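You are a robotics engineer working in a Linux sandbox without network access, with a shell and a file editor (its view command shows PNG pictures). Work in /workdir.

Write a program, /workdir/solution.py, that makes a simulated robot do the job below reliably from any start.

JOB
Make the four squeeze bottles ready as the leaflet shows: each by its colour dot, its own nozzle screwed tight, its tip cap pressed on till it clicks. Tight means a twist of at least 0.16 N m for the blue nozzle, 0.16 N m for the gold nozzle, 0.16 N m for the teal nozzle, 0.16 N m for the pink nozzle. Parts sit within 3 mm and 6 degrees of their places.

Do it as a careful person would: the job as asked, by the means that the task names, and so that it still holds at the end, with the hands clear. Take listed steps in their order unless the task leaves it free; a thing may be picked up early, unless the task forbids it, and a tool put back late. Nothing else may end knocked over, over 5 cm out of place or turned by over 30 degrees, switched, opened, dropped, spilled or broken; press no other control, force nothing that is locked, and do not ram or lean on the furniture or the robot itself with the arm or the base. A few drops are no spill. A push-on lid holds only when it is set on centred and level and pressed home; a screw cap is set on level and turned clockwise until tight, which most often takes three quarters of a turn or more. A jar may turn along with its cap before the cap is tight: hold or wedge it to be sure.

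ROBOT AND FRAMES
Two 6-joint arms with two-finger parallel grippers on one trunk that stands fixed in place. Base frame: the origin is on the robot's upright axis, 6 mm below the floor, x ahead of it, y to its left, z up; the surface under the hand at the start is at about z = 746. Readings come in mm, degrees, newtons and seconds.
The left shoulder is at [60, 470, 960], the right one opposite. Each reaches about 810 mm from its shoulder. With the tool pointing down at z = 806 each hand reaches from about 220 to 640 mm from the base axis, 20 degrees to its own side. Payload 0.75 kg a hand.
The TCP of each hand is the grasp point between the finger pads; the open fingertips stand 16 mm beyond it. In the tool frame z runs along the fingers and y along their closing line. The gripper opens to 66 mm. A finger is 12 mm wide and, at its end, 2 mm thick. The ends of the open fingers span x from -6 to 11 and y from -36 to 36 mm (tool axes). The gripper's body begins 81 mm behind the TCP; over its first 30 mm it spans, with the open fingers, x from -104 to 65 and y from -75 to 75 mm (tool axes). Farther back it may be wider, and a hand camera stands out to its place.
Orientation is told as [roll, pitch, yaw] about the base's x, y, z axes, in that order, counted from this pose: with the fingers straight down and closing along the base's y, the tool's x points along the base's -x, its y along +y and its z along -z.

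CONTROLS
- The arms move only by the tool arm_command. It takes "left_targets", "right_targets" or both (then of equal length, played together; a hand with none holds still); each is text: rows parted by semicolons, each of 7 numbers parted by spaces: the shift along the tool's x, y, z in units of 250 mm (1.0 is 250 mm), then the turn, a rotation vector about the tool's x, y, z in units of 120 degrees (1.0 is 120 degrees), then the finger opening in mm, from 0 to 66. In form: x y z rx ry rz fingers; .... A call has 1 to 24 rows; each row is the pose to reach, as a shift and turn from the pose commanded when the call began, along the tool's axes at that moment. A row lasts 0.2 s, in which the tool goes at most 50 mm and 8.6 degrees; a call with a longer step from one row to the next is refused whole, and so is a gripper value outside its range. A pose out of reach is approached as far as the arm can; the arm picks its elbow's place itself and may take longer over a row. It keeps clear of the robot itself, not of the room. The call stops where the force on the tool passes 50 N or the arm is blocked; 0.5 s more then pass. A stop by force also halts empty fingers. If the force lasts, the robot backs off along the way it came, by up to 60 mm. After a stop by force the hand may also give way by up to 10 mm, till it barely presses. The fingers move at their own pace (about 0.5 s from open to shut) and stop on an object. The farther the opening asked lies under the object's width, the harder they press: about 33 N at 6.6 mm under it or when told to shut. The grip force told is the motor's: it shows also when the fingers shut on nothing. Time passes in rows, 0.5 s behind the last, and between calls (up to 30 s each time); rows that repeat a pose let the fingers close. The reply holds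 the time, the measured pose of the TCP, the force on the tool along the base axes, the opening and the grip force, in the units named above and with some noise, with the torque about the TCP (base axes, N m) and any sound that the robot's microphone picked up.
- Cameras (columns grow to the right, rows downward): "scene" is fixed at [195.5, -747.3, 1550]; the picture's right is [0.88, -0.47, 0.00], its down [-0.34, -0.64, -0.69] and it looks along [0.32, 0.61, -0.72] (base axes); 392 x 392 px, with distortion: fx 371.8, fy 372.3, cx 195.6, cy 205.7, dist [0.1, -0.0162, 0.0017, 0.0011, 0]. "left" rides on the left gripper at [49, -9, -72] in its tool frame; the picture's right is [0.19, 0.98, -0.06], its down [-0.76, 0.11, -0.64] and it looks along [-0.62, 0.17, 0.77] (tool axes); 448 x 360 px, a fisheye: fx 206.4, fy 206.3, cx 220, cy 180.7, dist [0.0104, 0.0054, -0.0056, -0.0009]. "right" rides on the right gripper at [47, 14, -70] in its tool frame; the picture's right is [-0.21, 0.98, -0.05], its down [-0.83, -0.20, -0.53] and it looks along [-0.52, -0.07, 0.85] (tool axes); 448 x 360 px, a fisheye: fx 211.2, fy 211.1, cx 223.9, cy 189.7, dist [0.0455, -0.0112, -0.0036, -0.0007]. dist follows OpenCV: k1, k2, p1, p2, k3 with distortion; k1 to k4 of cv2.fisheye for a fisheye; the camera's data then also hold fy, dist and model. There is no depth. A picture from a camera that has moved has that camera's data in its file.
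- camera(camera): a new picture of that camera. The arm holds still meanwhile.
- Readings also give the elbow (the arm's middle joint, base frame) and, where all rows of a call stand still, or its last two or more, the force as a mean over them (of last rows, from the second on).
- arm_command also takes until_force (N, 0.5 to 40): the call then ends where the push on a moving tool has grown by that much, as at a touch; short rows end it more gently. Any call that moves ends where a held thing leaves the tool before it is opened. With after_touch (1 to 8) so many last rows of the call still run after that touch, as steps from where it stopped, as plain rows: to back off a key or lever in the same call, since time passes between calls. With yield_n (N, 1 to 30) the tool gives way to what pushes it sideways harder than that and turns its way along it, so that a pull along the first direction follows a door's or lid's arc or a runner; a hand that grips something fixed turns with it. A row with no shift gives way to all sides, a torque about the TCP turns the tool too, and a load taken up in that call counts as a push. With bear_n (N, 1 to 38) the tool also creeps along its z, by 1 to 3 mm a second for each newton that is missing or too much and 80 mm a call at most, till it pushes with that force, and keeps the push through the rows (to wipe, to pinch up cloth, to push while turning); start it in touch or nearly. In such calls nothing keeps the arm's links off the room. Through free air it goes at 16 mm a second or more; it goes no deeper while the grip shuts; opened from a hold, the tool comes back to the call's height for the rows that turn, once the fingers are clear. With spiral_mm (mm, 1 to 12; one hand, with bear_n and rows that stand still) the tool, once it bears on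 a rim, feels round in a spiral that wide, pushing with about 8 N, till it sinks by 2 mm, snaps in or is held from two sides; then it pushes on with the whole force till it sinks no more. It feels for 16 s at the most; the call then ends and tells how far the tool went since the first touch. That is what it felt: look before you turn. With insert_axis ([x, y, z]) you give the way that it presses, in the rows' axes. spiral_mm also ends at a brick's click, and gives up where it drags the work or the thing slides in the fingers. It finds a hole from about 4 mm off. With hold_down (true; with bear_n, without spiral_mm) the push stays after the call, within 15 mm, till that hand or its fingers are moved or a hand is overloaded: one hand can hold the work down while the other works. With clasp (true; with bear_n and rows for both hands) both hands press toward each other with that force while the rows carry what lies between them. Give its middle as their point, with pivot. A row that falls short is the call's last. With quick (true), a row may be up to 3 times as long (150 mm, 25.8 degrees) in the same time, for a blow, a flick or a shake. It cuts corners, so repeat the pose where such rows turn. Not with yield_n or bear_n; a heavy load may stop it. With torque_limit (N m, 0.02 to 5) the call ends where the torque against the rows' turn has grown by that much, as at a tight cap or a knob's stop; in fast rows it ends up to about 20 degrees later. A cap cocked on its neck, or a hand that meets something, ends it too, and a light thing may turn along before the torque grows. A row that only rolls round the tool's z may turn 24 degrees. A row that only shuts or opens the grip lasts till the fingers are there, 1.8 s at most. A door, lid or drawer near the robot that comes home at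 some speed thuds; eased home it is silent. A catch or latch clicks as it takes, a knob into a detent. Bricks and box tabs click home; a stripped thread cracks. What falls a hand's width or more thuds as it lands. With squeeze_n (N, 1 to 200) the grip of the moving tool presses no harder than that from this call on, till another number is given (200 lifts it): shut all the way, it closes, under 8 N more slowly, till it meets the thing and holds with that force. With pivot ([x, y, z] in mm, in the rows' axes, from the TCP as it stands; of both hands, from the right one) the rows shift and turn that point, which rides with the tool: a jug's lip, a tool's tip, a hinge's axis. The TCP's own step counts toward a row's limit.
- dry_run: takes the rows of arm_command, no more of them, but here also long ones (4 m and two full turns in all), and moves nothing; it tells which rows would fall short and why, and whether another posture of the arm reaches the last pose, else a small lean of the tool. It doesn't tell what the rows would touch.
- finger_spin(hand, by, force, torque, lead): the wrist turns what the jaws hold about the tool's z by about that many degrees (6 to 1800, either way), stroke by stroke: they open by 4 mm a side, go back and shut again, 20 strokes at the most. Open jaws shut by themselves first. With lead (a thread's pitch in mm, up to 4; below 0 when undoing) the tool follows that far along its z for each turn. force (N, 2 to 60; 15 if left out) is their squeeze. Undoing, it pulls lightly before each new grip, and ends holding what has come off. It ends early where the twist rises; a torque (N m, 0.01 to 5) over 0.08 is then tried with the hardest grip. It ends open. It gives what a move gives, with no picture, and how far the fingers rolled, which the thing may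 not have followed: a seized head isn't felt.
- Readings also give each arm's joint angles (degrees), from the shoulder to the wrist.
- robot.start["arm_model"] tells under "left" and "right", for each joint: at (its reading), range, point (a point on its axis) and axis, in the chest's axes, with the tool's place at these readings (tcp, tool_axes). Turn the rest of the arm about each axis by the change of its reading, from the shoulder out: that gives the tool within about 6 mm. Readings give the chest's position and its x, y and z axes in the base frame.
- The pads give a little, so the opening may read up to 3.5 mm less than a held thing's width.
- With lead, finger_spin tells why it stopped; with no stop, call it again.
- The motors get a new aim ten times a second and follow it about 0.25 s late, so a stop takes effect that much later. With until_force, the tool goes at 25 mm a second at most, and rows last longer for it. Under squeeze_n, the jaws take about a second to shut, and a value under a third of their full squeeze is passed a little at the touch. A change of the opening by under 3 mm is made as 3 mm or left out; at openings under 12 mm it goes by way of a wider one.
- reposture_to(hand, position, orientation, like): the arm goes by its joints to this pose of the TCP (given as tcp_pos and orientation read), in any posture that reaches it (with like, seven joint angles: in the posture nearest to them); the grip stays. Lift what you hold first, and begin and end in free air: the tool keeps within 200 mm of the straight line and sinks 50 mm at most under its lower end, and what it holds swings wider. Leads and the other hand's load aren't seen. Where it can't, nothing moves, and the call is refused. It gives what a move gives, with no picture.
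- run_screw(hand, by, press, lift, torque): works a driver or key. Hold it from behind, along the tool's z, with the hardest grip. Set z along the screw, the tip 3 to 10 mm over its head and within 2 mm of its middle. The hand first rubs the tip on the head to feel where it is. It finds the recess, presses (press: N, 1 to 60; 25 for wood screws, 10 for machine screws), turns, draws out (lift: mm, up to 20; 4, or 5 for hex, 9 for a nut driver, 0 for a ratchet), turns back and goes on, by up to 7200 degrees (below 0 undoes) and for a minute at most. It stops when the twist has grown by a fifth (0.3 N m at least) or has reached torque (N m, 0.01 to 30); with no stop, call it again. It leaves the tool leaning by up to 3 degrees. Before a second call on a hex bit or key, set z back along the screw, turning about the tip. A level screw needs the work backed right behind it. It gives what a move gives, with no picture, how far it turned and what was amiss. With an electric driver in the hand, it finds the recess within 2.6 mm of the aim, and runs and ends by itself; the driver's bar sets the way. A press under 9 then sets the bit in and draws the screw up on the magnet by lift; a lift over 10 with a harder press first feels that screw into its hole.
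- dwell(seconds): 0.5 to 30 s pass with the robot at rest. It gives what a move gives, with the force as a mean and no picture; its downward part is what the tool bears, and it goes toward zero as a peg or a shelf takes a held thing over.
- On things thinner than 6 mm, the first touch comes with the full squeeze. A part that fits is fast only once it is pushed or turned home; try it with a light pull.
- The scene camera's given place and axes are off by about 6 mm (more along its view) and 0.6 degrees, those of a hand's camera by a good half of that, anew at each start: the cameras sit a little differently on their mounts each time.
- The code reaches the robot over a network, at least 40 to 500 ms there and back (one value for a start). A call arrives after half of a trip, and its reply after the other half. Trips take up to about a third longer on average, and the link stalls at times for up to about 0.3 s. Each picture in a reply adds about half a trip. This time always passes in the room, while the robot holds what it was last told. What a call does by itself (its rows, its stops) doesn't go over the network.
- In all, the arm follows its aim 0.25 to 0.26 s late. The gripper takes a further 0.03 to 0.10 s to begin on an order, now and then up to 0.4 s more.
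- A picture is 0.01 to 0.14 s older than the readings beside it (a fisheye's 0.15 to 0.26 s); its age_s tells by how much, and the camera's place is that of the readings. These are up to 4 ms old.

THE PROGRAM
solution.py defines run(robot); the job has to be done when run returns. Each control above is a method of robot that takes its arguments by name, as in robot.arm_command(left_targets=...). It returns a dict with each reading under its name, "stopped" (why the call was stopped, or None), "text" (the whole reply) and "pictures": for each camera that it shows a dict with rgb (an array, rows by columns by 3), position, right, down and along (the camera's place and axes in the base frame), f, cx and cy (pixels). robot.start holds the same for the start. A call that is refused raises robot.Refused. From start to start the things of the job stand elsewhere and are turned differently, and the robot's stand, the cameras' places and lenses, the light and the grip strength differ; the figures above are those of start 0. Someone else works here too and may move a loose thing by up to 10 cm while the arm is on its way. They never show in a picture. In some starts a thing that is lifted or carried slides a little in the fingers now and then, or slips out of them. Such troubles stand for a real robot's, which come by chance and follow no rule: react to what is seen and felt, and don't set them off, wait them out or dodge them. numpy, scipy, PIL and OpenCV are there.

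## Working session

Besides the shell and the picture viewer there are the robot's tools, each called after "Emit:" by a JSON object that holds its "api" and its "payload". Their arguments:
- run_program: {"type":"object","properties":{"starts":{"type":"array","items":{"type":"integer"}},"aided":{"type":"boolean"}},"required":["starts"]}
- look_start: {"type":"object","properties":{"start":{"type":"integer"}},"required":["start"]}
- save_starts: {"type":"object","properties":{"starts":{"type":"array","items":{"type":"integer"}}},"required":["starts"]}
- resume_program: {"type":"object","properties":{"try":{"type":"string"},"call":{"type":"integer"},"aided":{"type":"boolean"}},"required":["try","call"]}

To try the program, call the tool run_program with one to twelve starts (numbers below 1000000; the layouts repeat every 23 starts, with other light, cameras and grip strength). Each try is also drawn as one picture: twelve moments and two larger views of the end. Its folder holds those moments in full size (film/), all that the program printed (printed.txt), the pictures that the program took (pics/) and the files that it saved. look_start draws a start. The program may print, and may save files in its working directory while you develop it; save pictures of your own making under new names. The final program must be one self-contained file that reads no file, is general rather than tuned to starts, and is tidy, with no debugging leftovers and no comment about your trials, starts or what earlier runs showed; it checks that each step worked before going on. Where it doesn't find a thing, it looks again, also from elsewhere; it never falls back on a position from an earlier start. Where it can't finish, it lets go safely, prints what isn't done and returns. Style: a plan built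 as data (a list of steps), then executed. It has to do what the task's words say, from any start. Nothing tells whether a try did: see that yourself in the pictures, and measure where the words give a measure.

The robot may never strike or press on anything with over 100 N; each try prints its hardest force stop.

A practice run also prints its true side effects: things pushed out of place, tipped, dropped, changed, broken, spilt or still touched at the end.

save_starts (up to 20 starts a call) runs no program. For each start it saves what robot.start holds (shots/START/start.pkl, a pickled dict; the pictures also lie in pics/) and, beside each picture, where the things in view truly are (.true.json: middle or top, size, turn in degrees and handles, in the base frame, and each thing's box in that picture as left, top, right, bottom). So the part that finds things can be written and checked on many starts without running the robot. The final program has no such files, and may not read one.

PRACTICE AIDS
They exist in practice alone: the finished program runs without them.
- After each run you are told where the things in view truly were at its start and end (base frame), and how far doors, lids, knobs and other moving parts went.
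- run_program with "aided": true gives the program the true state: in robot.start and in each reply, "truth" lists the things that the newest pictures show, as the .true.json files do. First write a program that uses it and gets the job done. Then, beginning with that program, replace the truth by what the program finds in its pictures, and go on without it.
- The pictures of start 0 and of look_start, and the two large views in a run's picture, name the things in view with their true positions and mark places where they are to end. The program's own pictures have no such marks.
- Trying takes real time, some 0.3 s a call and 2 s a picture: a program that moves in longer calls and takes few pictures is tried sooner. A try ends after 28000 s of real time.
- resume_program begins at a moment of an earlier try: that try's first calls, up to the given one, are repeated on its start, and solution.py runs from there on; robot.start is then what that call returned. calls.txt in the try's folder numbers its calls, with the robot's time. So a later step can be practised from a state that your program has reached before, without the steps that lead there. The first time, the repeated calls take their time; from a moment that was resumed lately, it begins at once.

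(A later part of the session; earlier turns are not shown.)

```bash
cd /workdir && cat src/p1*.py src/p2*.py src/p3*.py src/p4*.py
```

```text
"""Readies four squeeze bottles: each into its pocket, nozzle screwed tight, tip cap clicked on.

The hands first calibrate themselves on the holder and survey the table. The job is then a list of
steps; every step looks for its part, carries it (with regrasps or a change of hands where reach or
the part's attitude call for it), fits it and checks the result. Units are mm, degrees and newtons.
"""
import itertools
from dataclasses import dataclass, field
from functools import cached_property, lru_cache

import cv2
import numpy as np
from scipy.linalg import block_diag
from scipy.spatial import ConvexHull
from scipy.spatial.transform import Rotation

HANDS = ("left", "right")
COLOURS = ("pink", "teal", "gold", "blue")
UP = np.array([0.0, 0.0, 1.0])


class Setback(Exception):
    """A step did not work out; it may be tried again."""


class NoWay(Setback):
    """An arm cannot get to a place without touching something."""


# ------------------------------------------------------------------------------------------------
# Geometry. Poses are 4 x 4 matrices; all helpers also take stacks of them.
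# ------------------------------------------------------------------------------------------------

def norm(v):
    return np.linalg.norm(v, axis=-1)


def unit(v):
    return v / (norm(v)[..., None] + 1e-12)


def turn(vector):
    vector = np.asarray(vector, float)
    matrices = Rotation.from_rotvec(vector.reshape(-1, 3), degrees=True).as_matrix()
    return matrices.reshape(vector.shape[:-1] + (3, 3))


def turn_vector(matrix):
    return Rotation.from_matrix(matrix.reshape(-1, 3, 3)).as_rotvec(degrees=True).reshape(matrix.shape[:-1])


def about(axis, angle):
    """The rotation about the axis "x", "y" or "z"."""
    k = "xyz".index(axis)
    i, j = (k + 1) % 3, (k + 2) % 3
    angle = np.radians(angle)
    matrix = np.zeros(np.shape(angle) + (3, 3))
    matrix[..., k, k] = 1
    matrix[..., i, i] = matrix[..., j, j] = np.cos(angle)
    matrix[..., j, i] = np.sin(angle)
    matrix[..., i, j] = -np.sin(angle)
    return matrix


def frame(position=(0, 0, 0), rotation=np.eye(3)):
    position = np.asarray(position, float)
    pose = np.zeros(np.broadcast_shapes(position.shape[:-1], rotation.shape[:-2]) + (4, 4))
    pose[..., :3, :3], pose[..., :3, 3], pose[..., 3, 3] = rotation, position, 1
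    return pose


def place(pose):
    return pose[..., :3, 3]


def axes(pose):
    return pose[..., :3, :3]


def inverse(pose):
    back = axes(pose).swapaxes(-1, -2)
    return frame(-(back @ place(pose)[..., None])[..., 0], back)


def carry(pose, points):
    """Rows of points from the pose's frame into the frame that the pose is given in."""
    return np.asarray(points, float) @ axes(pose).swapaxes(-1, -2) + place(pose)[..., None, :]


def shifted(pose, shift):
    return frame(place(pose) + shift, axes(pose))


def nudged(pose, change):
    """The pose shifted by change[:3] and turned by change[3:] about its own origin."""
    return frame(place(pose) + change[..., :3], turn(change[..., 3:]) @ axes(pose))


def gap(pose, other):
    """The nudge that takes other to pose."""
    return np.concatenate([place(pose) - place(other), turn_vector(axes(pose) @ axes(other).swapaxes(-1, -2))], -1)


def heading(v):
    return np.degrees(np.arctan2(v[..., 1], v[..., 0]))


def lean(pose):
    """The angle between the pose's z axis and straight up."""
    return np.degrees(np.arccos(np.clip(pose[..., 2, 2], -1, 1)))


def wrap(angle, period=360):
    return (angle + period / 2) % period - period / 2


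def tool_axes(azimuth, tilt, roll=0):
    """The tool pointing down, rolled about itself, then with its fingers swung towards the azimuth."""
    return about("z", azimuth) @ about("y", np.negative(tilt)) @ about("z", roll) @ about("y", 180)


def grid(*values):
    """All combinations of the values, one to a row."""
    return np.stack(np.meshgrid(*values, indexing="ij"), -1).reshape(-1, len(values)).astype(float)


# ------------------------------------------------------------------------------------------------
# Kinematics
# ------------------------------------------------------------------------------------------------

UPPER_ARM, FOREARM, HAND_LENGTH, ELBOW_CRANK = 305.85, 300.0, 199.7, 11.23

# What the readings miss, and how large each part is expected to be.
ERROR_SIZES = np.concatenate([
    [0.4, 0.3, 0.4, 1.5, 1.5, 1.5],      # zero of each joint
    [0.3, 0.3, 0.3, 0.4, 0.4, 0.3],      # drift of each joint per radian
    [0.3, 0.3, 0.3, 0.3],                # sag of shoulder, elbow, forearm and wrist
    [3.0, 3.0, 3.0, 0.5, 0.5, 0.5],      # place of the arm on the trunk
    [3.0, 3.0, 4.0, 0.35, 0.35, 0.35],   # place of the camera on the hand
])


class Kinematics:
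    """One arm's geometry, with what calibration has learnt about its errors."""

    def __init__(self, shoulder, camera_mount):
        self.shoulder, self.camera_mount = np.array(shoulder, float), camera_mount
        self.errors = np.zeros(len(ERROR_SIZES))

    def links(self, q):
        """The poses of elbow, wrist and tool."""
        waist = about("z", q[..., 0])
        elbow = self.shoulder + UPPER_ARM * (waist @ about("y", q[..., 1] + ELBOW_CRANK))[..., 2]
        forearm = waist @ about("y", q[..., 1] + q[..., 2])
        wrist = frame(elbow + FOREARM * forearm[..., 2], forearm @ about("z", q[..., 3]))
        tool = axes(wrist) @ about("y", q[..., 4]) @ about("z", q[..., 5])
        return frame(elbow, forearm), wrist, frame(place(wrist) + HAND_LENGTH * tool[..., 2], tool)

    def read_pose(self, q):
        return self.links(q)[2]

    def read_joints(self, pose):
        """The joints at which the robot would read this pose; NaN where it is out of reach."""
        wrist = place(pose) - HAND_LENGTH * pose[..., :3, 2] - self.shoulder
        cosine = (norm(wrist) ** 2 - UPPER_ARM ** 2 - FOREARM ** 2) / (2 * UPPER_ARM * FOREARM)
        bend = np.arccos(np.where(np.abs(cosine) < 1.01, np.clip(cosine, -1, 1), np.nan))
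        raised = (np.arctan2(norm(wrist[..., :2]), wrist[..., 2])
                  - np.arctan2(FOREARM * np.sin(bend), UPPER_ARM + FOREARM * np.cos(bend)))
        waist, raised, bend = heading(wrist), np.degrees(raised), np.degrees(bend)
        rest = (about("z", waist) @ about("y", raised + bend)).swapaxes(-1, -2) @ axes(pose)
        return np.stack([waist, raised - ELBOW_CRANK, bend + ELBOW_CRANK, heading(rest[..., 2]), lean(rest),
                         heading(rest[..., 2, :] * [-1, 1, 1])], -1)

    def loads(self, q):
        """The hand's weight on each joint, about 1 where it has its full leverage."""
        elbow, wrist, tool = self.links(q)
        mass = place(wrist) + 100 * tool[..., :3, 2]
        hinges = [(self.shoulder, UP, 500), (self.shoulder, elbow[..., :3, 1], 500), (place(elbow), elbow[..., :3, 1], 300),
                  *((place(wrist), axis, 100) for axis in (wrist[..., :3, 2], wrist[..., :3, 1], tool[..., :3, 2]))]
        return np.stack([np.cross(mass - at, axis)[..., 2] / lever for at, axis, lever in hinges], -1)

    def true_pose(self, q, errors=None):
        errors = self.errors if errors is None else errors
        loads = self.loads(q)
        q = q + errors[..., 0:6] + errors[..., 6:12] * np.radians(q - [0, 30, 70, 0, 60, 0])
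        q[..., 1:5] += errors[..., 12:16] * loads[..., 1:5]
        base = frame(self.shoulder)
        return nudged(base, errors[..., 16:22]) @ inverse(base) @ self.read_pose(q)

    def true_mount(self, errors=None):
        return nudged(self.camera_mount, (self.errors if errors is None else errors)[..., 22:28])

    def joints_for(self, pose):
        """The joint readings at which the tool truly has this pose."""
        q = self.read_joints(pose)
        for _ in range(2):
            q = self.read_joints(pose @ inverse(self.true_pose(q)) @ self.read_pose(q))
        return q


# ------------------------------------------------------------------------------------------------
# Pictures
# ------------------------------------------------------------------------------------------------

# Cross sections of a finger: tool z, its span in x, and its span in y outward from the pad's tip.
FINGER = np.array([[16, -3, 6.5, 0, 1.5], [-30, -22, 16, 3.5, 23], [-42, -29, 26, 4.5, 27], [-76, -27, 22, 6, 28]])
FINGER_LEVELS = (16, 11, 5, -2, -10, -20, -30, -42, -53, -64, -76)


def finger_rings(opening, side, levels):
    """Points round a finger at each of the levels along the tool's z."""
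    sections = np.stack([np.interp(levels, FINGER[::-1, 0], column) for column in FINGER[::-1].T], -1)
    return np.array([grid(np.linspace(x0, x1, 4), side * (opening / 2 + np.array([y0, y1])), [z]) for z, x0, x1, y0, y1 in sections])


def camera_pose(picture):
    rotation = np.array([picture["right"], picture["down"], picture["along"]], float).T
    return frame(picture["position"], turn(turn_vector(rotation)))


def sample(image, pixels, smooth=cv2.INTER_LINEAR):
    pixels = np.asarray(pixels, np.float32)
    if not pixels.size:
        return np.zeros(pixels.shape[:-1] + image.shape[2:], image.dtype)
    flat = pixels.ndim == 2
    values = cv2.remap(image, pixels[None] if flat else pixels, None, smooth)
    return values[0] if flat else values


def fill(mask, pixels, value=1):
    """Paints the convex hull of the pixels."""
    hull = cv2.convexHull(np.clip(pixels, -4000, 4000).astype(np.float32))
    cv2.fillConvexPoly(mask, np.round(hull * 16).astype(np.int32), value, shift=4)


class View:
    """A picture from a hand's fisheye camera, with the state of the hand when it was taken."""

    def __init__(self, picture, kinematics, joints, opening):
        self.kinematics, self.joints, self.opening = kinematics, joints, opening
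        self.focal = np.array([picture["f"], picture["fy"]])
        self.centre = np.array([picture["cx"], picture["cy"]])
        self.lens = np.r_[np.asarray(picture["dist"], float)[::-1], 1]
        self.raw = np.asarray(picture["rgb"], np.uint8)
        self.locate()

    def locate(self):
        """Works out where the camera was, and which pixels the fingers and the lens leave free."""
        self.tool = self.kinematics.true_pose(self.joints)
        self.pose = self.tool @ self.kinematics.true_mount()
        hidden = np.zeros(self.raw.shape[:2], np.uint8)
        for side in (-1, 1):
            rings = self.project(carry(self.tool, finger_rings(self.opening, side, FINGER_LEVELS)))
            for pair in zip(rings, rings[1:]):
                fill(hidden, np.vstack(pair))
        rows, columns = np.indices(hidden.shape)
        off_axis = np.hypot(columns - self.centre[0], rows - self.centre[1])
        radii = off_axis.astype(int).ravel()
        lit = np.bincount(radii, self.rgb.max(2).ravel() > 25) / np.maximum(np.bincount(radii), 1)
        hidden = hidden | (off_axis > np.flatnonzero(lit > 0.2).max() - 2)
        self.free = 1 - cv2.dilate(hidden, np.ones((5, 5)), borderType=cv2.BORDER_CONSTANT, borderValue=1)

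    @property
    @lru_cache(maxsize=8)
    def rgb(self):
        return cv2.GaussianBlur(self.raw.astype(np.float32), (0, 0), 0.7)

    @property
    @lru_cache(maxsize=8)
    def tints(self):
        """For each colour, how strongly each pixel has it, whatever the light and the colour cast."""
        pixels = self.rgb[::4, ::4][self.free[::4, ::4] > 0]
        brightest = pixels.max(1)
        grey = pixels[(pixels.min(1) > 0.78 * brightest) & (brightest > 70) & (brightest < 245)]
        cast = np.median(grey / grey.mean(1, keepdims=True), 0) if len(grey) > 100 else 1
        r, g, b = cv2.split(self.rgb / np.float32(cast))
        top, low = np.maximum(np.maximum(r, g), b) + 12, np.minimum(np.minimum(r, g), b)
        tints = {"blue": np.min([b - r, b - g, 1.5 * b + r - 2.5 * g], 0) / top,
                 "teal": np.min([g - r, 1.15 * b - r, 2.5 * g - 1.5 * r - b], 0) / top,
                 "pink": np.minimum(r - g, 3 * (b - g)) / top,
                 "gold": np.minimum(np.minimum(r, g) - b, 4 * g - 1.7 * r) / (g + 12),
                 "white": 0.5 * low / top + low / 300}
        return {name: np.maximum(tint, 0) for name, tint in tints.items()}

    @cached_property
    def patches(self):
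        """For each colour, the hulls of its patches at several strengths, each with its middle."""
        patches = {colour: [] for colour in COLOURS}
        for colour, found in patches.items():
            for level in (0.3, 0.45, 0.6, 0.72) if colour == "gold" else (0.12, 0.3):
                mask = cv2.morphologyEx((self.tints[colour] > level) * self.free, cv2.MORPH_CLOSE, np.ones((3, 3)))
                for contour in cv2.findContours(mask, cv2.RETR_EXTERNAL, cv2.CHAIN_APPROX_SIMPLE)[0]:
                    hull = cv2.convexHull(contour).astype(np.float32)
                    moments = cv2.moments(hull)
                    if moments["m00"] > 12:
                        found.append((hull, np.array([moments["m10"], moments["m01"]]) / moments["m00"]))
        return patches

    def project(self, points):
        local = (points - place(self.pose)) @ axes(self.pose)
        off = np.hypot(local[..., 0], local[..., 1]) + 1e-9
        angle = np.arctan2(off, local[..., 2])
        bent = angle * np.polyval(self.lens, np.minimum(angle, 1.4) ** 2)
        return local[..., :2] * (bent / off)[..., None] * self.focal + self.centre

    def rays(self, pixels):
        flat = (np.asarray(pixels, float) - self.centre) / self.focal
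        angle = bent = norm(flat)
        for _ in range(6):
            angle = bent / np.polyval(self.lens, np.minimum(angle, 1.4) ** 2)
        return np.concatenate([unit(flat) * np.sin(angle)[..., None], np.cos(angle)[..., None]], -1) @ axes(self.pose).T

    def on_level(self, pixels, height):
        """Where the pixels' rays meet a level plane; very far off for rays that do not."""
        rays = self.rays(pixels)
        return place(self.pose) + rays * ((height - self.pose[2, 3]) / np.minimum(rays[..., 2], -1e-3))[..., None]

    def sees(self, points, mask=None):
        return sample(self.free if mask is None else mask, self.project(points), cv2.INTER_NEAREST) > 0

    def across(self, spot, shift, angle):
        """A spread for fits to this view alone, which hardly tells how far away the spot is."""
        ray = unit(spot - place(self.pose))
        spread = np.diag([shift] * 3 + [angle] * 3).astype(float)
        spread[:3, :3] -= (shift - 0.15) * np.outer(ray, ray)
        return spread

    def without(self, clouds):
        """The free pixels, less those that the hulls of the point clouds cover."""
        mask = self.free.copy()
        for points in clouds:
            ahead = unit(points - place(self.pose)) @ self.pose[:3, 2] > 0.1
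            if ahead.sum() > 2:
                fill(mask, self.project(points[ahead]), 0)
        return mask


@dataclass
class Fit:
    """A shape's pose as fitted to edges."""
    pose: np.ndarray
    information: np.ndarray
    hits: float      # edge points that lie where the shape puts them
    tried: int       # edge points that were in sight

    @property
    def quality(self):
        return self.hits / (self.tried + 4)

    @property
    def sure(self):
        return self.hits > 25 and self.quality > 0.45

    @property
    def refuted(self):
        """Whether the place was well in sight, and the shape is not there."""
        return self.tried > 20 and self.quality < 0.27


def find_edges(shape, pose, view, reach, free, offset):
    """Searches across the shape's outline; gives its points, the edges found, their normals and weights."""
    points, outward, along, kinds = shape.outline(carry(inverse(pose), [place(view.pose)])[0])
    pixels, outer, onward = view.project(carry(pose, np.stack([points, points + 0.1 * outward, points + 0.1 * along]))) + offset
    normals = unit((onward - pixels)[:, ::-1] * [1, -1])
    normals *= np.sign(np.sum(normals * (outer - pixels), 1))[:, None]
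    steps = np.arange(-reach - 2.5, reach + 2.6, 0.5)
    lines = pixels[:, None] + steps[:, None] * normals[:, None]
    clear = sample(free, lines, cv2.INTER_NEAREST) > 0
    middle = len(steps) // 2
    in_sight = clear[:, middle - 2:middle + 3].all(1)
    slope, merit = shape.edge_signal(view, lines, kinds)
    best = 1 + (merit * slope * clear[:, 4:-4])[:, 1:-1].argmax(1)
    rows = np.arange(len(best))
    for _ in range(2):
        best = np.clip(best + np.stack([slope[rows, best + k] for k in (-1, 0, 1)]).argmax(0) - 1, 1, slope.shape[1] - 2)
    before, peak, after = (slope[rows, best + k] for k in (-1, 0, 1))
    across = steps[best + 4] + 0.25 * np.clip((before - after) / np.minimum(before - 2 * peak + after, -1e-6), -2, 2)
    weight = np.clip(peak * merit[rows, best] / 6 - 0.4, 0, 1) * (peak >= np.maximum(before, after))
    return tuple(a[in_sight] for a in (points, pixels + across[:, None] * normals, normals, weight))


def fit_shape(shape, pose, views, spread, reaches=(4, 3, 2, 1.5), masks=None, expected=None):
    """Moves the shape onto its edges in the views.

    spread holds the directions (columns, as nudges) in which the pose may leave the expected one,
    each as long as is usual; six numbers stand for the base axes.
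    """
    spread = np.diag(spread) if np.ndim(spread) == 1 else spread
    prior = np.linalg.inv(spread @ spread.T)
    expected = pose if expected is None else expected
    masks = masks or [view.free for view in views]
    trials = np.vstack([np.zeros(6), 0.01 * np.eye(6)])
    zooms = np.array([view.focal[0] / norm(place(pose) - place(view.pose)) for view in views])     # pixels per mm
    # Views never agree exactly, so each of several may be off by a little in the picture.
    offsets, slack = np.zeros((len(views), 2)), np.repeat(0.4 + 0.5 * zooms, 2) if len(views) > 1 else np.full(2, 1e-3)
    prior = block_diag(prior, np.diag(slack ** -2))
    for reach in reaches:
        edges = [find_edges(shape, pose, view, reach, mask, offset) for view, mask, offset in zip(views, masks, offsets)]
        found = np.concatenate([weight for *_, weight in edges])
        by_offset = block_diag(*(normals for _, _, normals, _ in edges))
        for tolerance in (reach, reach / 2, reach / 3.5):
            poses = nudged(pose, trials)
            misses = np.hstack([np.sum((view.project(carry(poses, points)) + offset - pixels) * normals, -1)
                                for view, offset, (points, pixels, normals, _) in zip(views, offsets, edges)])
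            slopes = np.vstack([(misses[1:] - misses[0]) / 0.01, by_offset.T])
            weight = found / (1 + (misses[0] / tolerance) ** 2) ** 2 / 0.4 ** 2
            information = slopes * weight @ slopes.T
            step = np.linalg.solve(information + prior, slopes * weight @ misses[0] + prior @ np.r_[gap(pose, expected), offsets.ravel()])
            pose, offsets = nudged(pose, -step[:6]), offsets - step[6:].reshape(-1, 2)
    leeway = np.repeat(np.hypot(0.75, 0.35 * zooms), [len(weight) for *_, weight in edges])
    return Fit(pose, information[:6, :6], np.sum(found * np.exp(-(misses[0] / leeway) ** 2)), len(found))


# ------------------------------------------------------------------------------------------------
# The holder, which is also the target that the hands calibrate on
# ------------------------------------------------------------------------------------------------

USUAL_TABLE, USUAL_SCALE = 742.0, 0.97


class HolderShape:
    """The holder's top face: four square pockets in a row along x, and a colour dot beside each."""

    # How the colour changes on the way out of a pocket.
    BRIGHTER = np.array([0.7, 0.6, 0.4])

    def __init__(self, scale):
        self.scale = scale
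        row = 66 * (np.arange(4) - 1.5)
        self.pockets, self.dots = scale * grid(row, [8], [0]), scale * grid(row, [-30], [0])
        self.pocket_half, self.dot_radius, self.depth = 20.65 * scale, 9.5 * scale, 28 * scale
        self.half, self.height = scale * np.array([135, 45, 0]), 40 * scale
        parts = [self._border(centre, np.array([self.pocket_half] * 2 + [0]), 6, 0) for centre in self.pockets]
        parts.append(self._border(np.zeros(3), self.half, 12, 1))
        around = about("z", np.arange(0, 360, 30))
        parts += [(dot + self.dot_radius * around[..., 0], around[..., 0], around[..., 1], np.full(len(around), 1))
                  for dot in self.dots]
        self._outline = [np.concatenate(column) for column in zip(*parts)]

    @staticmethod
    def _border(centre, half, count, kind):
        sides = about("z", np.repeat([0, 90, 180, 270], count))
        steps = np.tile(np.linspace(-0.8, 0.8, count), 4)[:, None]
        return centre + half * (sides[..., 0] + steps * sides[..., 1]), sides[..., 0], sides[..., 1], np.full(4 * count, kind)

    def outline(self, eye):
        return self._outline

    def edge_signal(self, view, lines, kinds):
        colours = sample(view.rgb, lines, cv2.INTER_CUBIC)
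        change = colours[:, 5:-3] - colours[:, 3:-5]
        slope = np.where(kinds[:, None] == 0, change @ self.BRIGHTER, norm(change))
        return slope, np.ones_like(slope)


def search_holder(view, shape, height):
    """Finds the holder anywhere in a view, as four dark squares in a row in wood."""
    cell = 3
    xs, ys = np.arange(200, 900, cell), np.arange(-600, 600, cell)
    spots = grid(xs, ys, [height]).reshape(len(xs), len(ys), 3)
    flat, seen = sample(view.rgb, view.project(spots)) + 1, view.sees(spots)
    red = np.log(flat[..., 0] + 10)
    wood = (seen & (flat[..., 0] > 1.2 * flat[..., 2])).astype(np.float32)
    inner = cv2.blur(red, (8, 8))
    around = [np.round(10.5 * about("z", angle)[:2, 0]).astype(int) for angle in range(0, 360, 30)]
    rim = np.sort([np.roll(cv2.blur(red, (2, 2)), step, (0, 1)) for step in around], 0)[2]
    dark = np.clip(rim - inner, 0, 1) * np.mean([np.roll(wood, step, (0, 1)) for step in around], 0) ** 2 * seen
    dark = cv2.GaussianBlur(dark, (0, 0), 1.5)
    peaks = np.argwhere((dark == cv2.dilate(dark, np.ones((11, 11)))) & (dark > 0.08))
    rows = []
    for a, b in itertools.combinations(peaks, 2):
        if 155 < cell * norm(b - a) < 235:
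            values = dark[tuple(np.round(np.linspace(a, b, 7)).astype(int).T)]
            rows.append((values[::2].min() - values[1::2].max(), spots[tuple(a)], spots[tuple(b)]))
    fits = []
    for strength, a, b in sorted(rows, key=lambda row: -row[0])[:2]:
        if strength < 0.05:
            break
        eye = place(view.pose)
        middle = eye + ((a + b) / 2 - eye) * np.ptp(shape.pockets[:, 0]) / norm(b - a)
        for way in (b - a, a - b):
            guess = frame(middle, about("z", heading(way))) @ frame(-shape.pockets.mean(0))
            fits.append(fit_shape(shape, guess, [view], [20, 20, 20, 4, 4, 4], reaches=(4, 4, 3, 2, 1.5)))
    best = max(fits, key=lambda fit: fit.hits, default=None)
    return best if best and best.quality > 0.72 and best.hits > 100 else None


class Calibration:
    """Solves for the holder's pose and size and both arms' errors from all sightings of the holder."""

    def __init__(self, kinematics):
        self.kinematics, self.sightings = kinematics, []
        self.shape, self.pose = HolderShape(USUAL_SCALE), None

    @property
    def table(self):
        return USUAL_TABLE if self.pose is None else self.pose[2, 3] - self.shape.height

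    def add(self, view, fit):
        lever = np.eye(6)
        lever[:3, 3:] = np.radians(np.cross(place(fit.pose) - place(view.pose), np.eye(3)))
        jitter = lever * [0.3, 0.3, 0.3, 0.08, 0.08, 0.08]
        doubt = np.linalg.inv(fit.information + 1e-4 * np.eye(6)) + jitter @ jitter.T
        seen = inverse(view.pose) @ fit.pose
        self.sightings.append((view.kinematics, view.joints, frame(place(seen) / self.shape.scale, axes(seen)),
                               np.linalg.inv(np.linalg.cholesky(doubt))))
        if self.pose is None:
            self.pose = frame(place(fit.pose), about("z", heading(fit.pose[:3, 0])))
        self.solve()

    def _misses(self, unknowns):
        holder = frame(unknowns[:, None, :3], about("z", unknowns[:, None, 3]))
        misses = []
        for kinematics, errors in zip(self.kinematics, np.split(unknowns[:, None, 5:], 2, -1)):
            own = [sighting[1:] for sighting in self.sightings if sighting[0] is kinematics]
            if own:
                joints, seen, trust = map(np.array, zip(*own))
                errors = errors * ERROR_SIZES
                found = (kinematics.true_pose(joints, errors) @ kinematics.true_mount(errors)
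                         @ frame(place(seen) * unknowns[:, None, 4:5] / 100, axes(seen)))
                misses.append((trust @ gap(found, holder)[..., None])[..., 0])
        return np.concatenate(misses, 1)

    def solve(self):
        unknowns = np.concatenate([place(self.pose), [heading(self.pose[:3, 0]), 100 * self.shape.scale],
                                   *(kinematics.errors / ERROR_SIZES for kinematics in self.kinematics)])
        count = len(unknowns)
        usual, pull = np.zeros(count), np.ones(count)
        usual[4], pull[:5] = 100 * USUAL_SCALE, [0, 0, 0, 0, 0.1]
        for _ in range(3):
            misses = self._misses(unknowns + np.vstack([np.zeros(count), 0.01 * np.eye(count)]))
            weight = np.repeat(1 / (1 + (norm(misses[0]) / 6) ** 2), 6)
            misses = misses.reshape(count + 1, -1)
            slopes = (misses[1:] - misses[0]) / 0.01
            unknowns -= np.linalg.solve(slopes * weight @ slopes.T + np.diag(pull),
                                        slopes * weight @ misses[0] + pull * (unknowns - usual))
        self.pose, self.shape = frame(unknowns[:3], about("z", unknowns[3])), HolderShape(unknowns[4] / 100)
        for kinematics, errors in zip(self.kinematics, np.split(unknowns[5:], 2)):
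            kinematics.errors = errors * ERROR_SIZES
```

```bash
cd /workdir && cat src/p5*.py src/p6*.py | head -c 29500
```

```text
# ------------------------------------------------------------------------------------------------
# The loose parts. A part's z axis points up when it is fitted; its origin is the middle of its
# coloured body.
# ------------------------------------------------------------------------------------------------

def past_corner(a, b):
    """The distance from a square corner, given those from its two faces; negative inside."""
    return np.where((a > 0) & (b > 0), np.hypot(a, b), np.maximum(a, b))


@dataclass
class Block:
    """A box, with the edges along its z axis rounded, that stands for a thing to keep clear of."""
    pose: np.ndarray
    half: np.ndarray
    rounding: float = 3.0

    def cloud(self, count=2):
        return carry(self.pose, self.half * grid(*[np.linspace(-1, 1, count)] * 3))

    def distance(self, points):
        x, y, end = np.moveaxis(np.abs((points - place(self.pose)) @ axes(self.pose)) - self.half, -1, 0)
        return past_corner(past_corner(x + self.rounding, y + self.rounding) - self.rounding, end)


class Piece:
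    """A convex piece of one colour."""

    def __init__(self, corners, colour):
        self.corners, self.colour = corners, colour
        self.middle = corners.mean(0)
        self.faces = np.unique(ConvexHull(corners).equations.round(5), axis=0)

    def block(self, pose):
        low, high = self.corners.min(0), self.corners.max(0)
        rounding = (np.sqrt(2) * high[0] - norm(self.corners[:, :2]).max()) / (np.sqrt(2) - 1)
        return Block(pose @ frame((low + high) / 2), (high - low) / 2, rounding)

    def outline(self, eye):
        forward = unit(self.middle - eye)
        across = np.linalg.svd(forward[None])[2][1:]
        offsets = self.corners - eye
        flat = offsets @ across.T / np.maximum(offsets @ forward, 1)[:, None]
        loop = self.corners[cv2.convexHull(flat.astype(np.float32) * 100, returnPoints=False)[:, 0]]
        sides = np.roll(loop, -1, 0) - loop
        lengths = norm(sides @ across.T) + 1e-9
        ends = np.cumsum(lengths)
        marks = np.linspace(0, ends[-1], int(np.clip(ends[-1] / 1.3, 16, 100)), endpoint=False)
        side = np.searchsorted(ends, marks, side="right")
        points = loop[side] + sides[side] * (1 - (ends[side] - marks) / lengths[side])[:, None]
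        return points, unit(points - self.middle), unit(sides[side])

    def met_at(self, eye, points):
        """How far along the way from the eye to each point the piece is met; infinite if it is not."""
        speed = (points - eye) @ self.faces[:, :3].T + 1e-12
        times = -(self.faces[:, :3] @ eye + self.faces[:, 3]) / speed
        enters, leaves = np.where(speed < 0, times, 0).max(1), np.where(speed > 0, times, np.inf).min(1)
        return np.where(enters < leaves, enters, np.inf)


class Solid:
    """A shape made of convex pieces, among other pieces that may hide some of its outline."""

    def __init__(self, pieces, among=()):
        self.pieces, self.among = pieces, list(among)
        self.corners = np.vstack([piece.corners for piece in pieces])

    def outline(self, eye):
        outlines = []
        for index, piece in enumerate(self.pieces):
            points, outward, along = piece.outline(eye)
            shown = np.ones(len(points), bool)
            for other in self.pieces + self.among:
                if other is not piece:
                    met = other.met_at(eye, points + 0.4 * outward)
                    shown &= met == np.inf if other.colour == piece.colour else met > 1
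            outlines.append((points[shown], outward[shown], along[shown], np.full(shown.sum(), index)))
        return [np.concatenate(column) for column in zip(*outlines)]

    def edge_signal(self, view, lines, kinds):
        colours = sample(view.rgb, lines, cv2.INTER_CUBIC)
        tint = np.choose(kinds[:, None], [sample(view.tints[piece.colour], lines) for piece in self.pieces])
        inside, outside = tint[:, :-8], tint[:, 8:]
        shaded = np.array([piece.colour == "white" for piece in self.pieces])[kinds, None] * np.clip((inside - 0.45) * 5, 0, 0.35)
        return norm(colours[:, 5:-3] - colours[:, 3:-5]), np.clip((inside - outside) / 0.2, shaded, 1)


def lathe(profile):
    """The corners of a round piece, from (radius, height) pairs."""
    spokes = about("z", np.arange(0, 360, 11.25))[..., 0]
    return np.vstack([radius * spokes + height * UP for radius, height in profile])


def rounded_box(half, radius):
    ball = unit(grid([0, 1], [0, 1], [0, 1])[1:])
    return np.vstack([signs * (np.array(half) - radius + radius * ball) for signs in grid([-1, 1], [-1, 1], [-1, 1])])


@dataclass
class Grasp:
    grip: np.ndarray     # the part's pose in the tool's frame
    width: float
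    cost: float = 0.0
    fitting_cost: float = 0.0
    spare: float = 14.0  # how much wider than the part the fingers open

    @property
    def opening(self):
        return self.width + self.spare


def across_axis(pitch, height, overreach, spin=0):
    """A grip across a part's axis at that height. At pitch 0 the fingers come from the part's top."""
    return frame([1.7, 0, FINGER[0, 0] - overreach], about("y", 180 + pitch) @ about("z", spin)) @ frame(-height * UP)


def along_axis(side, overreach):
    """A grip in which the fingers close along a part's axis."""
    return frame([1.7, 0, FINGER[0, 0] - overreach], about("x", 90 * side))


class Part:
    """A loose part. The sizes are those of a set whose holder is 280 mm long."""

    NAME = ""
    BODY, WHITE = [], []           # corners of the coloured and of the white pieces
    RESTS = ()                     # the leans at which it can lie on the table
    SPINS = range(0, 360, 10)      # turns about its axis that make no difference
    SEAT = 0.0                     # its height over the holder's top when it is set in its place
    ENTRY = 0.0                    # how far it sinks from the rim to its seat

    def __init__(self, colour, scale):
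        self.colour, self.scale = colour, scale
        self.shape = Solid([Piece(scale * corners, colour) for corners in self.BODY]
                           + [Piece(scale * corners, "white") for corners in self.WHITE])
        self.body = self.shape.pieces[0].corners
        self.radius = self.body[:, 0].max()
        self.foot, self.top = self.shape.corners[:, 2].min(), self.shape.corners[:, 2].max()
        self.round = len(self.SPINS) > 4
        self.pose = None
        self.seated, self.fast = False, False      # whether it is on its seat; whether tight or clicked there
        self.turned = 0                            # how far it has been turned there

    def __str__(self):
        return f"{self.colour} {self.NAME}"

    @property
    def sunk(self):
        """How far it has sunk since it was set in its place."""
        return 0.0

    def resting(self, spot, rotation):
        """The pose in which its lowest point is level with the spot."""
        return frame(spot - (rotation[..., 2, :] @ self.shape.corners.T).min(-1)[..., None] * UP, rotation)

    def at_rest(self, pose):
        """The pose with its lean set to that of a rest, if it is close to one."""
        change = min(np.subtract(self.RESTS, lean(pose)), key=abs)
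        return nudged(pose, np.r_[0, 0, 0, unit(np.cross(UP, pose[:3, 2])) * change * (abs(change) < 75 / self.radius)])

    def variants(self, pose):
        """The pose, and those that a fit may mistake for it."""
        swivels = about("z", [0, -25, 25, -50, 50, 90]) @ axes(pose)
        others = [swivels @ about("x", 180), about("y", self.RESTS)] if self.round else []
        return frame(place(pose), np.vstack([swivels, *others]))

    def floor(self, pose):
        return carry(pose, self.shape.corners)[:, 2].min()

    def balls(self):
        """Balls (x, y, z, radius) along its axis that cover it."""
        return grid([0], [0], np.linspace(self.foot + 0.6 * self.radius, self.top - 0.6 * self.radius, 5), [1.3 * self.radius])

    def alike(self, pose):
        """The poses that cannot be told from this one."""
        if self.round:
            pose = frame(place(pose), about("z", heading(pose[:3, 2])) @ about("y", lean(pose)))
        return pose @ frame(rotation=about("z", self.SPINS))

    def nearest_alike(self, pose, other):
        """Of the poses that cannot be told from this one, the one nearest to the other."""
        relative = axes(pose).T @ axes(other)
        spin = np.degrees(np.arctan2(relative[1, 0] - relative[0, 1], relative[0, 0] + relative[1, 1]))
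        return pose @ frame(rotation=about("z", spin if self.round else 90 * round(spin / 90)))


PITCHES = np.arange(-140, 141, 10)


def sighting_cost(pitch):
    """Low at the pitches at which the camera sees the held part from its side, with the seat below it."""
    return max(abs(pitch - 30) - 12, 0) / 10 + 4 * (pitch < 0)


class Bottle(Part):
    NAME, RESTS, SPINS = "bottle", (0, 90), range(0, 360, 90)
    SEAT, ENTRY = 12.2, 28.0
    BODY = [rounded_box([19.8, 19.8, 40.2], 4.9), lathe([(16, 40.2), (11, 45.4)])]
    WHITE = [lathe([(11.2, 45.4), (11.2, 56.5)])]

    @cached_property
    def grasps(self):
        by_body = [Grasp(across_axis(pitch, 28 * self.scale, 14), 2 * self.radius, abs(pitch) / 40, -min(pitch, 0) / 20)
                   for pitch in PITCHES]
        pitches = (-90, -45, -30, 30, 45, 55, 65, 90, 115)
        heights = 47.5 * self.scale + np.abs(about("z", pitches)[:, :2, 0]) @ [4, 4.8]     # the fingertips end above its shoulder
        by_neck = [Grasp(across_axis(pitch, height, 4, spin), 22.4 * self.scale, 8 + abs(pitch) / 20, 30)
                   for pitch, height in zip(pitches, heights) for spin in range(0, 90, 15)]
        return by_body + by_neck


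class Nozzle(Part):
    NAME, RESTS = "nozzle", (0, 90, 114)
    SEAT, ENTRY = 70.1, 6.8
    THREAD, LEAD = 6.0, 3.0      # how far it sinks as it is screwed on: in all, and in one turn
    TURNS = 360 * THREAD / LEAD
    grip_height = 0.0            # how much higher than usual it is gripped for turning
    BODY = [lathe([(14.85, -8.2), (14.85, 8.2)])]
    WHITE = [lathe([(9.1, 8.2), (6.2, 22.6)]), lathe([(3.5, 22.6), (3.5, 34.2), (2.7, 35.2)])]

    @cached_property
    def grasps(self):
        heights = np.maximum(about("z", np.abs(PITCHES))[:, :2, 0] @ [7.5, 4.8] - 6.3, 0)     # the fingertips end above its foot
        by_collar = [Grasp(across_axis(pitch, height, 7.5), 2 * self.radius, 0, sighting_cost(pitch)) for pitch, height in zip(PITCHES, heights)]
        by_edge = [Grasp(along_axis(side, -10 * self.scale), 16.4 * self.scale, 20, np.inf) for side in (-1, 1)]
        by_tip = [Grasp(across_axis(pitch, 28 * self.scale, 1), 7 * self.scale, 25, np.inf, 8) for pitch in range(-70, 71, 5)]
        return by_collar + by_edge + by_tip

    @property
    def sunk(self):
        return self.THREAD * (1 if self.fast else min(self.turned / self.TURNS, 1))

    @cached_property
    def turning_grasps(self):
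        """Grasps so high on the collar that the fingertips stay off the bottle's shoulder."""
        pitches = PITCHES[np.abs(PITCHES) < 85]
        heights = np.abs(about("z", pitches)[:, :2, 0]) @ [6, 8.5] - 3.5
        return [Grasp(across_axis(pitch, height, 6), 2 * self.radius) for pitch, height in zip(pitches, heights)]


class Cap(Part):
    NAME, RESTS = "tip cap", (0, 90, 180)
    SEAT, ENTRY = 97.1, 12.6
    BODY = [lathe([(6.45, -10.4), (6.45, 7.3), (4.5, 10.4)])]

    @cached_property
    def grasps(self):
        cosine, sine = np.abs(about("z", PITCHES)[:, :2, 0].T)
        overreach = np.where(sine > 0.4, np.minimum((self.radius - 0.8 - 4.8 * cosine) / (sine + 1e-6), 6), 6)
        by_sides = [Grasp(across_axis(pitch, 0, over), 2 * self.radius, 6 / over + cost, sighting_cost(pitch), spare)
                    for pitch, over in zip(PITCHES, overreach) for spare, cost in ((14, 0), (7, 12))]
        return by_sides + [Grasp(along_axis(side, over), 2 * self.top, 18 - 2 * over, np.inf) for side in (-1, 1) for over in (1.5, 4)]

    @cached_property
    def pressing_grasps(self):
        """Poses in which the lowest edge of the shut fingers rests on its top."""
        return [Grasp(shifted(across_axis(pitch, self.top, 0), [4.8 * np.sign(pitch), 0, 0]), 0, abs(pitch) / 20, spare=0)
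                for pitch in range(-50, 71, 10)]


KINDS = (Bottle, Nozzle, Cap)


def overlap(hull, pixels):
    """How well the hull of the pixels matches a hull, from 0 to 1."""
    other = cv2.convexHull(pixels.astype(np.float32))
    common = cv2.intersectConvexConvex(hull, other)[0]
    return common / (cv2.contourArea(hull) + cv2.contourArea(other) - common + 1e-6)


def leads(part, views, masks, level, allowed):
    """Where patches of its colour suggest that the part lies: for each such place, its likeliest poses."""
    attitudes = np.vstack([grid(range(0, 360, 15) if rest % 180 else [0] if part.round else range(0, 90, 15), [rest])
                           for rest in part.RESTS])
    poses = part.resting(level * UP, about("z", attitudes[:, 0]) @ about("y", attitudes[:, 1]))
    hints = []
    for view, mask in zip(views, masks):
        for hull, middle in view.patches[part.colour]:
            spots = view.on_level(middle, poses[:, 2, 3])
            width = np.sqrt(cv2.contourArea(hull)) * norm(spots[0] - place(view.pose)) / view.focal[0]
            if 0.9 < width / part.radius < 4.5 and mask[int(middle[1]), int(middle[0])] and allowed(spots[0]):
                merits = np.array([overlap(hull, pixels) for pixels in view.project(carry(frame(spots, axes(poses)), part.body))])
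                hints.append((merits, spots, view))
    groups = []
    for merits, spots, view in sorted((hint for hint in hints if hint[0].max() > 0.45), key=lambda hint: -hint[0].max()):
        for centre, group in groups:
            if norm(spots - centre).min() < 10 + part.radius:
                group.setdefault(view, (merits ** 4, spots))
                break
        else:
            groups.append((spots[merits.argmax()], {view: (merits ** 4, spots)}))
    found = []
    for _, group in groups:
        merits, spots = map(np.array, zip(*group.values()))
        sights = spots - np.array([place(view.pose) for view in group])[:, None]
        across = 1.02 * np.eye(3) - unit(sights)[..., None] * unit(sights)[..., None, :]     # a view tells little along its ray
        weights = across * ((merits + 1e-6) / norm(sights) ** 2)[..., None, None]
        spots = np.linalg.solve(weights.sum(0), (weights @ spots[..., None]).sum(0))[..., 0]
        spots[:, 2] = poses[:, 2, 3]
        found.append((merits.sum(0).max(), frame(spots, axes(poses))[np.argsort(-merits.sum(0))]))
    return [likely for _, likely in sorted(found, key=lambda lead: -lead[0])]


def distinct(poses, count):
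    """The first few poses whose axes point different ways."""
    kept = []
    for pose in poses:
        if all(pose[:3, 2] @ other[:3, 2] < 0.8 for other in kept):
            kept.append(pose)
    return kept[:count]


# ------------------------------------------------------------------------------------------------
# Moving an arm
# ------------------------------------------------------------------------------------------------

WIDE_OPEN = 66.0
LIGHT_GRIP, FULL_GRIP = 17, 200
JOINT_LOW = np.array([-110, -60, 30, -168, 12, -168])
JOINT_HIGH = np.array([110, 68, 165, 168, 122, 168])

# Balls (x, y, z, radius; tool axes) that cover the gripper's rail, camera, bracket, motor and wrist.
GRIPPER_BALLS = np.vstack([grid([-15, 5], np.linspace(-65, 65, 10), [-87], [15]),
                           grid([25, 40, 55], [-13, 0, 13], [-83], [14]),
                           grid([-50, -66, -82, -98], [-10, 10], [-112], [19]),
                           grid([-50, -75, -95], [0], [-125], [24]),
                           grid([0], [0], [-125, -150, -175, -200], [40])])


def joint_room(q):
    """How far the joints are inside the range that is used, the bracket clear of the forearm; else negative."""
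    forearm = -(about("y", q[..., 4]) @ about("z", q[..., 5]))[..., 2, :]
    bracket = np.degrees(np.arccos(forearm @ [-0.8, 0, 0.59])) - 28
    return np.nan_to_num(np.minimum(np.minimum(q - JOINT_LOW, JOINT_HIGH - q).min(-1), bracket), nan=-999)


def joint_travel(q, other):
    return norm((q - other) * [1, 1, 0.7, 0.5, 0.5, 0.3])


class Arm:
    """One arm. Each joint lags its aim by a sag and a dead band, which the aims sent make up for."""

    IDLE_BAND = np.array([0.17, 0.36, 0.34, 0.18, 0.21, 0.19])
    LOAD_BAND = np.array([0, 0.8, 0.08, 0, 0, 0])
    LOAD_SAG = np.array([0, 1.42, 0.36, 0.49, 0.13, 0])
    LEARNING_RATE = np.array([0.15, 0.2, 0.1, 0.06, 0.06, 0.06])
    STIFFNESS = np.array([2.0, 4.6, 5.0, 1.0, 1.5, 0.2])     # N m per degree

    def __init__(self, robot, side):
        self.robot, self.side, self.reply = robot, side, robot.start
        model = robot.start["arm_model"][side]
        shoulder = np.add(robot.start["chest position"], model["point"][1])
        low, high = np.delete(model["range"], 2, 0).T     # the third of the listed joints is fixed
        self.stops = np.maximum(low + 0.5, JOINT_LOW - 10), high - 0.5
        self.picture = robot.start["pictures"][side]
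        self.kinematics = Kinematics(shoulder, inverse(self.read_pose) @ camera_pose(self.picture))
        self.outward = np.sign(shoulder[1])
        self.aim = self.joints
        self.extra_sag, self.extra_band = np.zeros(6), np.zeros(6)
        self.asked_opening, self.sounds = WIDE_OPEN, ""
        self.home = self.kinematics.read_joints(frame([330, shoulder[1], 1020], tool_axes(0, 0)))
        self.load, self.grip = None, None      # the part in the hand, and its pose in the tool's frame

    def reading(self, name):
        return np.array(self.reply[f"{self.side}_{name}"], float)

    @property
    def read_pose(self):
        rotation = Rotation.from_euler("xyz", self.reading("orientation"), degrees=True).as_matrix()
        return frame(self.reading("tcp_pos"), rotation @ about("y", 180))

    @property
    def joints(self):
        return self.kinematics.read_joints(self.read_pose)

    @property
    def pose(self):
        return self.kinematics.true_pose(self.joints)

    @property
    def opening(self):
        return float(self.reading("grip_width"))

    @property
    def clicked(self):
        return "snap" in self.sounds or "click" in self.sounds

    def height_over(self, target):
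        return self.pose[2, 3] - target[2, 3]

    def look(self):
        reply = self.robot.camera(camera=self.side)
        self.picture = reply["pictures"][self.side]
        self.sounds += str(reply.get("heard") or "")
        return View(self.picture, self.kinematics, self.joints, self.opening)

    def balls(self, q, opening):
        """Centres and radii of balls that cover fingers, gripper and forearm, for each row of joints."""
        fingers = np.vstack([finger_rings(opening, side, FINGER_LEVELS).reshape(-1, 3) for side in (-1, 1)])
        forearm = carry(self.kinematics.links(q)[1], grid([0], [0], [-40, -80, -120, -160]))
        centres = np.concatenate([carry(self.kinematics.true_pose(q), np.vstack([fingers, GRIPPER_BALLS[:, :3]])), forearm], 1)
        return centres, np.r_[np.zeros(len(fingers)), GRIPPER_BALLS[:, 3], np.full(4, 36)]

    def block(self, q):
        return Block(self.kinematics.true_pose(q) @ frame([-22, 0, -110]), np.array([92, 78, 130]))

    def facing(self, spot, distance, rotation):
        """The tool pose that has the spot in the open part of the camera's picture."""
        ahead = place(self.kinematics.true_mount()) + np.multiply.outer(distance, [-0.12, 0, 0.99])
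        return frame(spot - (rotation @ ahead[..., None])[..., 0], rotation)

    def take_reply(self, reply):
        self.reply = reply
        self.sounds += str(reply.get("heard") or "")
        if reply["stopped"] or "out of reach" in reply["text"]:
            self.aim = self.joints
            raise Setback(reply["stopped"] or f"the {self.side} arm has fallen short")

    def between(self, waypoints, shift, angle):
        """Rows of joints from the first waypoint through the others, in which the tool takes steps up to that long."""
        rows = []
        for a, b in zip(waypoints, waypoints[1:]):
            poses = self.kinematics.read_pose(np.linspace(a, b, 21))
            change = gap(poses[1:], poses[:-1])
            rows.append(np.linspace(a, b, int(20 * max(norm(change[:, :3]).max() / shift, norm(change[:, 3:]).max() / angle)) + 2)[1:])
        return np.vstack(rows)

    def play(self, aims, **options):
        """Goes through the aims in rows, which count from the last aim and end a millimetre or two astray."""
        aims = self.between([self.aim, *aims], 48, 8.3)
        for batch in np.split(aims, range(24, len(aims), 24)):
            steps = inverse(self.kinematics.read_pose(self.aim)) @ self.kinematics.read_pose(batch)
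            rows = np.c_[place(steps) / 250, turn_vector(axes(steps)) / 120, np.full(len(steps), self.asked_opening)]
            targets = "; ".join(" ".join(f"{number:.6f}" for number in row) for row in rows)
            self.aim = batch[-1]
            self.take_reply(self.robot.arm_command(**{f"{self.side}_targets": targets}, **options))

    def aim_at(self, aim):
        """Gives the joints an aim near where they are, exactly."""
        aim = np.clip(aim, *self.stops)
        pose = self.kinematics.read_pose(aim)
        orientation = Rotation.from_matrix(axes(pose) @ about("y", 180)).as_euler("xyz", degrees=True)
        try:
            reply = self.robot.reposture_to(hand=self.side, position=place(pose).tolist(), orientation=orientation.tolist(),
                                            like=self.reading("joint angles").tolist())
        except self.robot.Refused:
            return self.play([aim])
        self.aim = aim
        self.take_reply(reply)

    def aims_for(self, q, ways):
        """The aims that bring the joints to q, each coming from below (1), from above (-1) or standing there (0)."""
        loads = self.kinematics.loads(q)
        return q + ways * (self.IDLE_BAND + self.LOAD_BAND * np.abs(loads) + self.extra_band) - self.LOAD_SAG * loads - self.extra_sag

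    def swing(self, waypoints):
        """Goes by the joints through the waypoints, slowing down at the end."""
        waypoints = np.vstack([self.joints, *waypoints])
        waypoints = waypoints[np.r_[True, True, joint_travel(waypoints[2:], waypoints[1:-1]) > 0]]
        path = np.vstack([self.joints, self.between(waypoints, *((30, 5) if self.load else (42, 7)))])
        path = np.insert(path, -1, (path[-2] + 2 * path[-1]) / 3, 0)
        aims = self.aims_for(path[1:], np.clip(np.diff(path, axis=0) / 0.06, -1, 1))
        for rows in np.array_split(np.arange(len(aims)), len(aims) // 23 + 1):
            self.ease_off()
            self.play(aims[rows])
            if norm(gap(self.read_pose, self.kinematics.read_pose(path[rows[-1] + 1])) / np.repeat([25, 6], 3)) > 1:
                raise Setback(f"the {self.side} arm has left its way")
        self.rest()

    def rest(self):
        self.take_reply(self.robot.dwell(seconds=0.5))

    def levers(self):
        """How far the tool rises, in metres, for a radian of each joint."""
        return (self.kinematics.read_pose(self.joints + 0.01 * np.eye(6)) - self.read_pose)[:, 2, 3] / np.radians(10)

    def step(self, q, bearing):
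        """A short, exact move, bearing down with that force; gives the way that each joint goes."""
        ways = np.clip((q - self.joints) / 0.04, -1, 1)
        self.aim_at(self.aims_for(q, ways) - bearing * self.levers() / self.STIFFNESS)
        return ways

    def trace(self, poses, leeway=0.7, bearing=0.0):
        """Follows closely spaced poses in steps, each as long as keeps the tool within the leeway of them."""
        path = self.kinematics.joints_for(poses)
        if joint_room(path).min() < -8 or np.abs(np.diff(np.vstack([self.joints, path]), axis=0)).max() > 40:
            raise Setback(f"the {self.side} arm cannot reach there")
        start = 0
        for end in range(2, len(poses)):
            straight = self.kinematics.true_pose(np.linspace(path[start], path[end], end - start + 1))
            if norm(place(straight) - place(poses[start:end + 1])).max() > leeway:
                start = end - 1
                self.step(path[start], bearing)
        return self.step(path[-1], bearing)

    def slide(self, target, free=True):
        """Goes straight to the target and comes to rest. Through free air this also updates sag and dead band."""
        ways = self.trace(nudged(self.pose, np.linspace(0, 1, 13)[:, None] * gap(target, self.pose)))
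        self.rest()
        if free:
            miss = self.LEARNING_RATE * np.clip(self.joints - self.kinematics.joints_for(target), -0.6, 0.6)
            self.extra_sag = np.clip(self.extra_sag + miss, -0.6, 0.6)
            self.extra_band = np.clip(self.extra_band - miss * ways, -0.9 * self.IDLE_BAND, 1.5 * self.IDLE_BAND)

    def settle(self, target, tolerance=0.6):
        """Homes in on the target."""
        for attempt in range(5):
            change = gap(target, self.pose)
            if norm(change[:3]) < tolerance + 0.15 * attempt and norm(change[3:]) < 1.0:
                return
            self.slide(target)

    def lower(self, target, contact):
        """Goes down on the target in steps, expecting to touch from that height on; gives the height reached."""
        steps = np.arange(0, self.height_over(target), 4) if contact == np.inf else contact + np.array([7, 2.5, -0.5, -3.5, -7, -12, -20, -30])
        for height in np.unique(np.maximum(steps, 0))[::-1]:
            self.slide(shifted(target, height * UP), free=height > contact)
            if height < contact and self.height_over(target) > height + 2.5:
                break
        return self.height_over(target)

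    def press(self, pushes, done):
        """Pushes down, with one force and sideways shift after the other, until done; then eases off."""
        line, levers, trim = self.pose, self.levers(), 0
        for force, shift in pushes:
            if done():
                break
            on_line = self.kinematics.joints_for(shifted(line, self.height_over(line) * UP + shift))
            trim += 0.7 * (on_line - self.joints)
            self.aim_at(self.aims_for(on_line, -np.clip(levers / 0.03, -1, 1)) + trim - force * levers / self.STIFFNESS)
            self.rest()
        self.ease_off()

    def ease_off(self):
        """Gives the arm the aim that just keeps it where it is."""
        self.aim_at(self.aims_for(self.joints, 0))

    def twist(self, samples=1):
        """The torque that the joints feel against a clockwise turn, their own friction included."""
        readings = [self.reading("ft_torque")[2]]
        while len(readings) < samples:
            self.rest()
            readings.append(self.reading("ft_torque")[2])
        return np.mean(readings)

    def set_fingers(self, opening, squeeze=FULL_GRIP):
        self.asked_opening = opening
        self.play([self.aim] * 2, squeeze_n=squeeze)
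```

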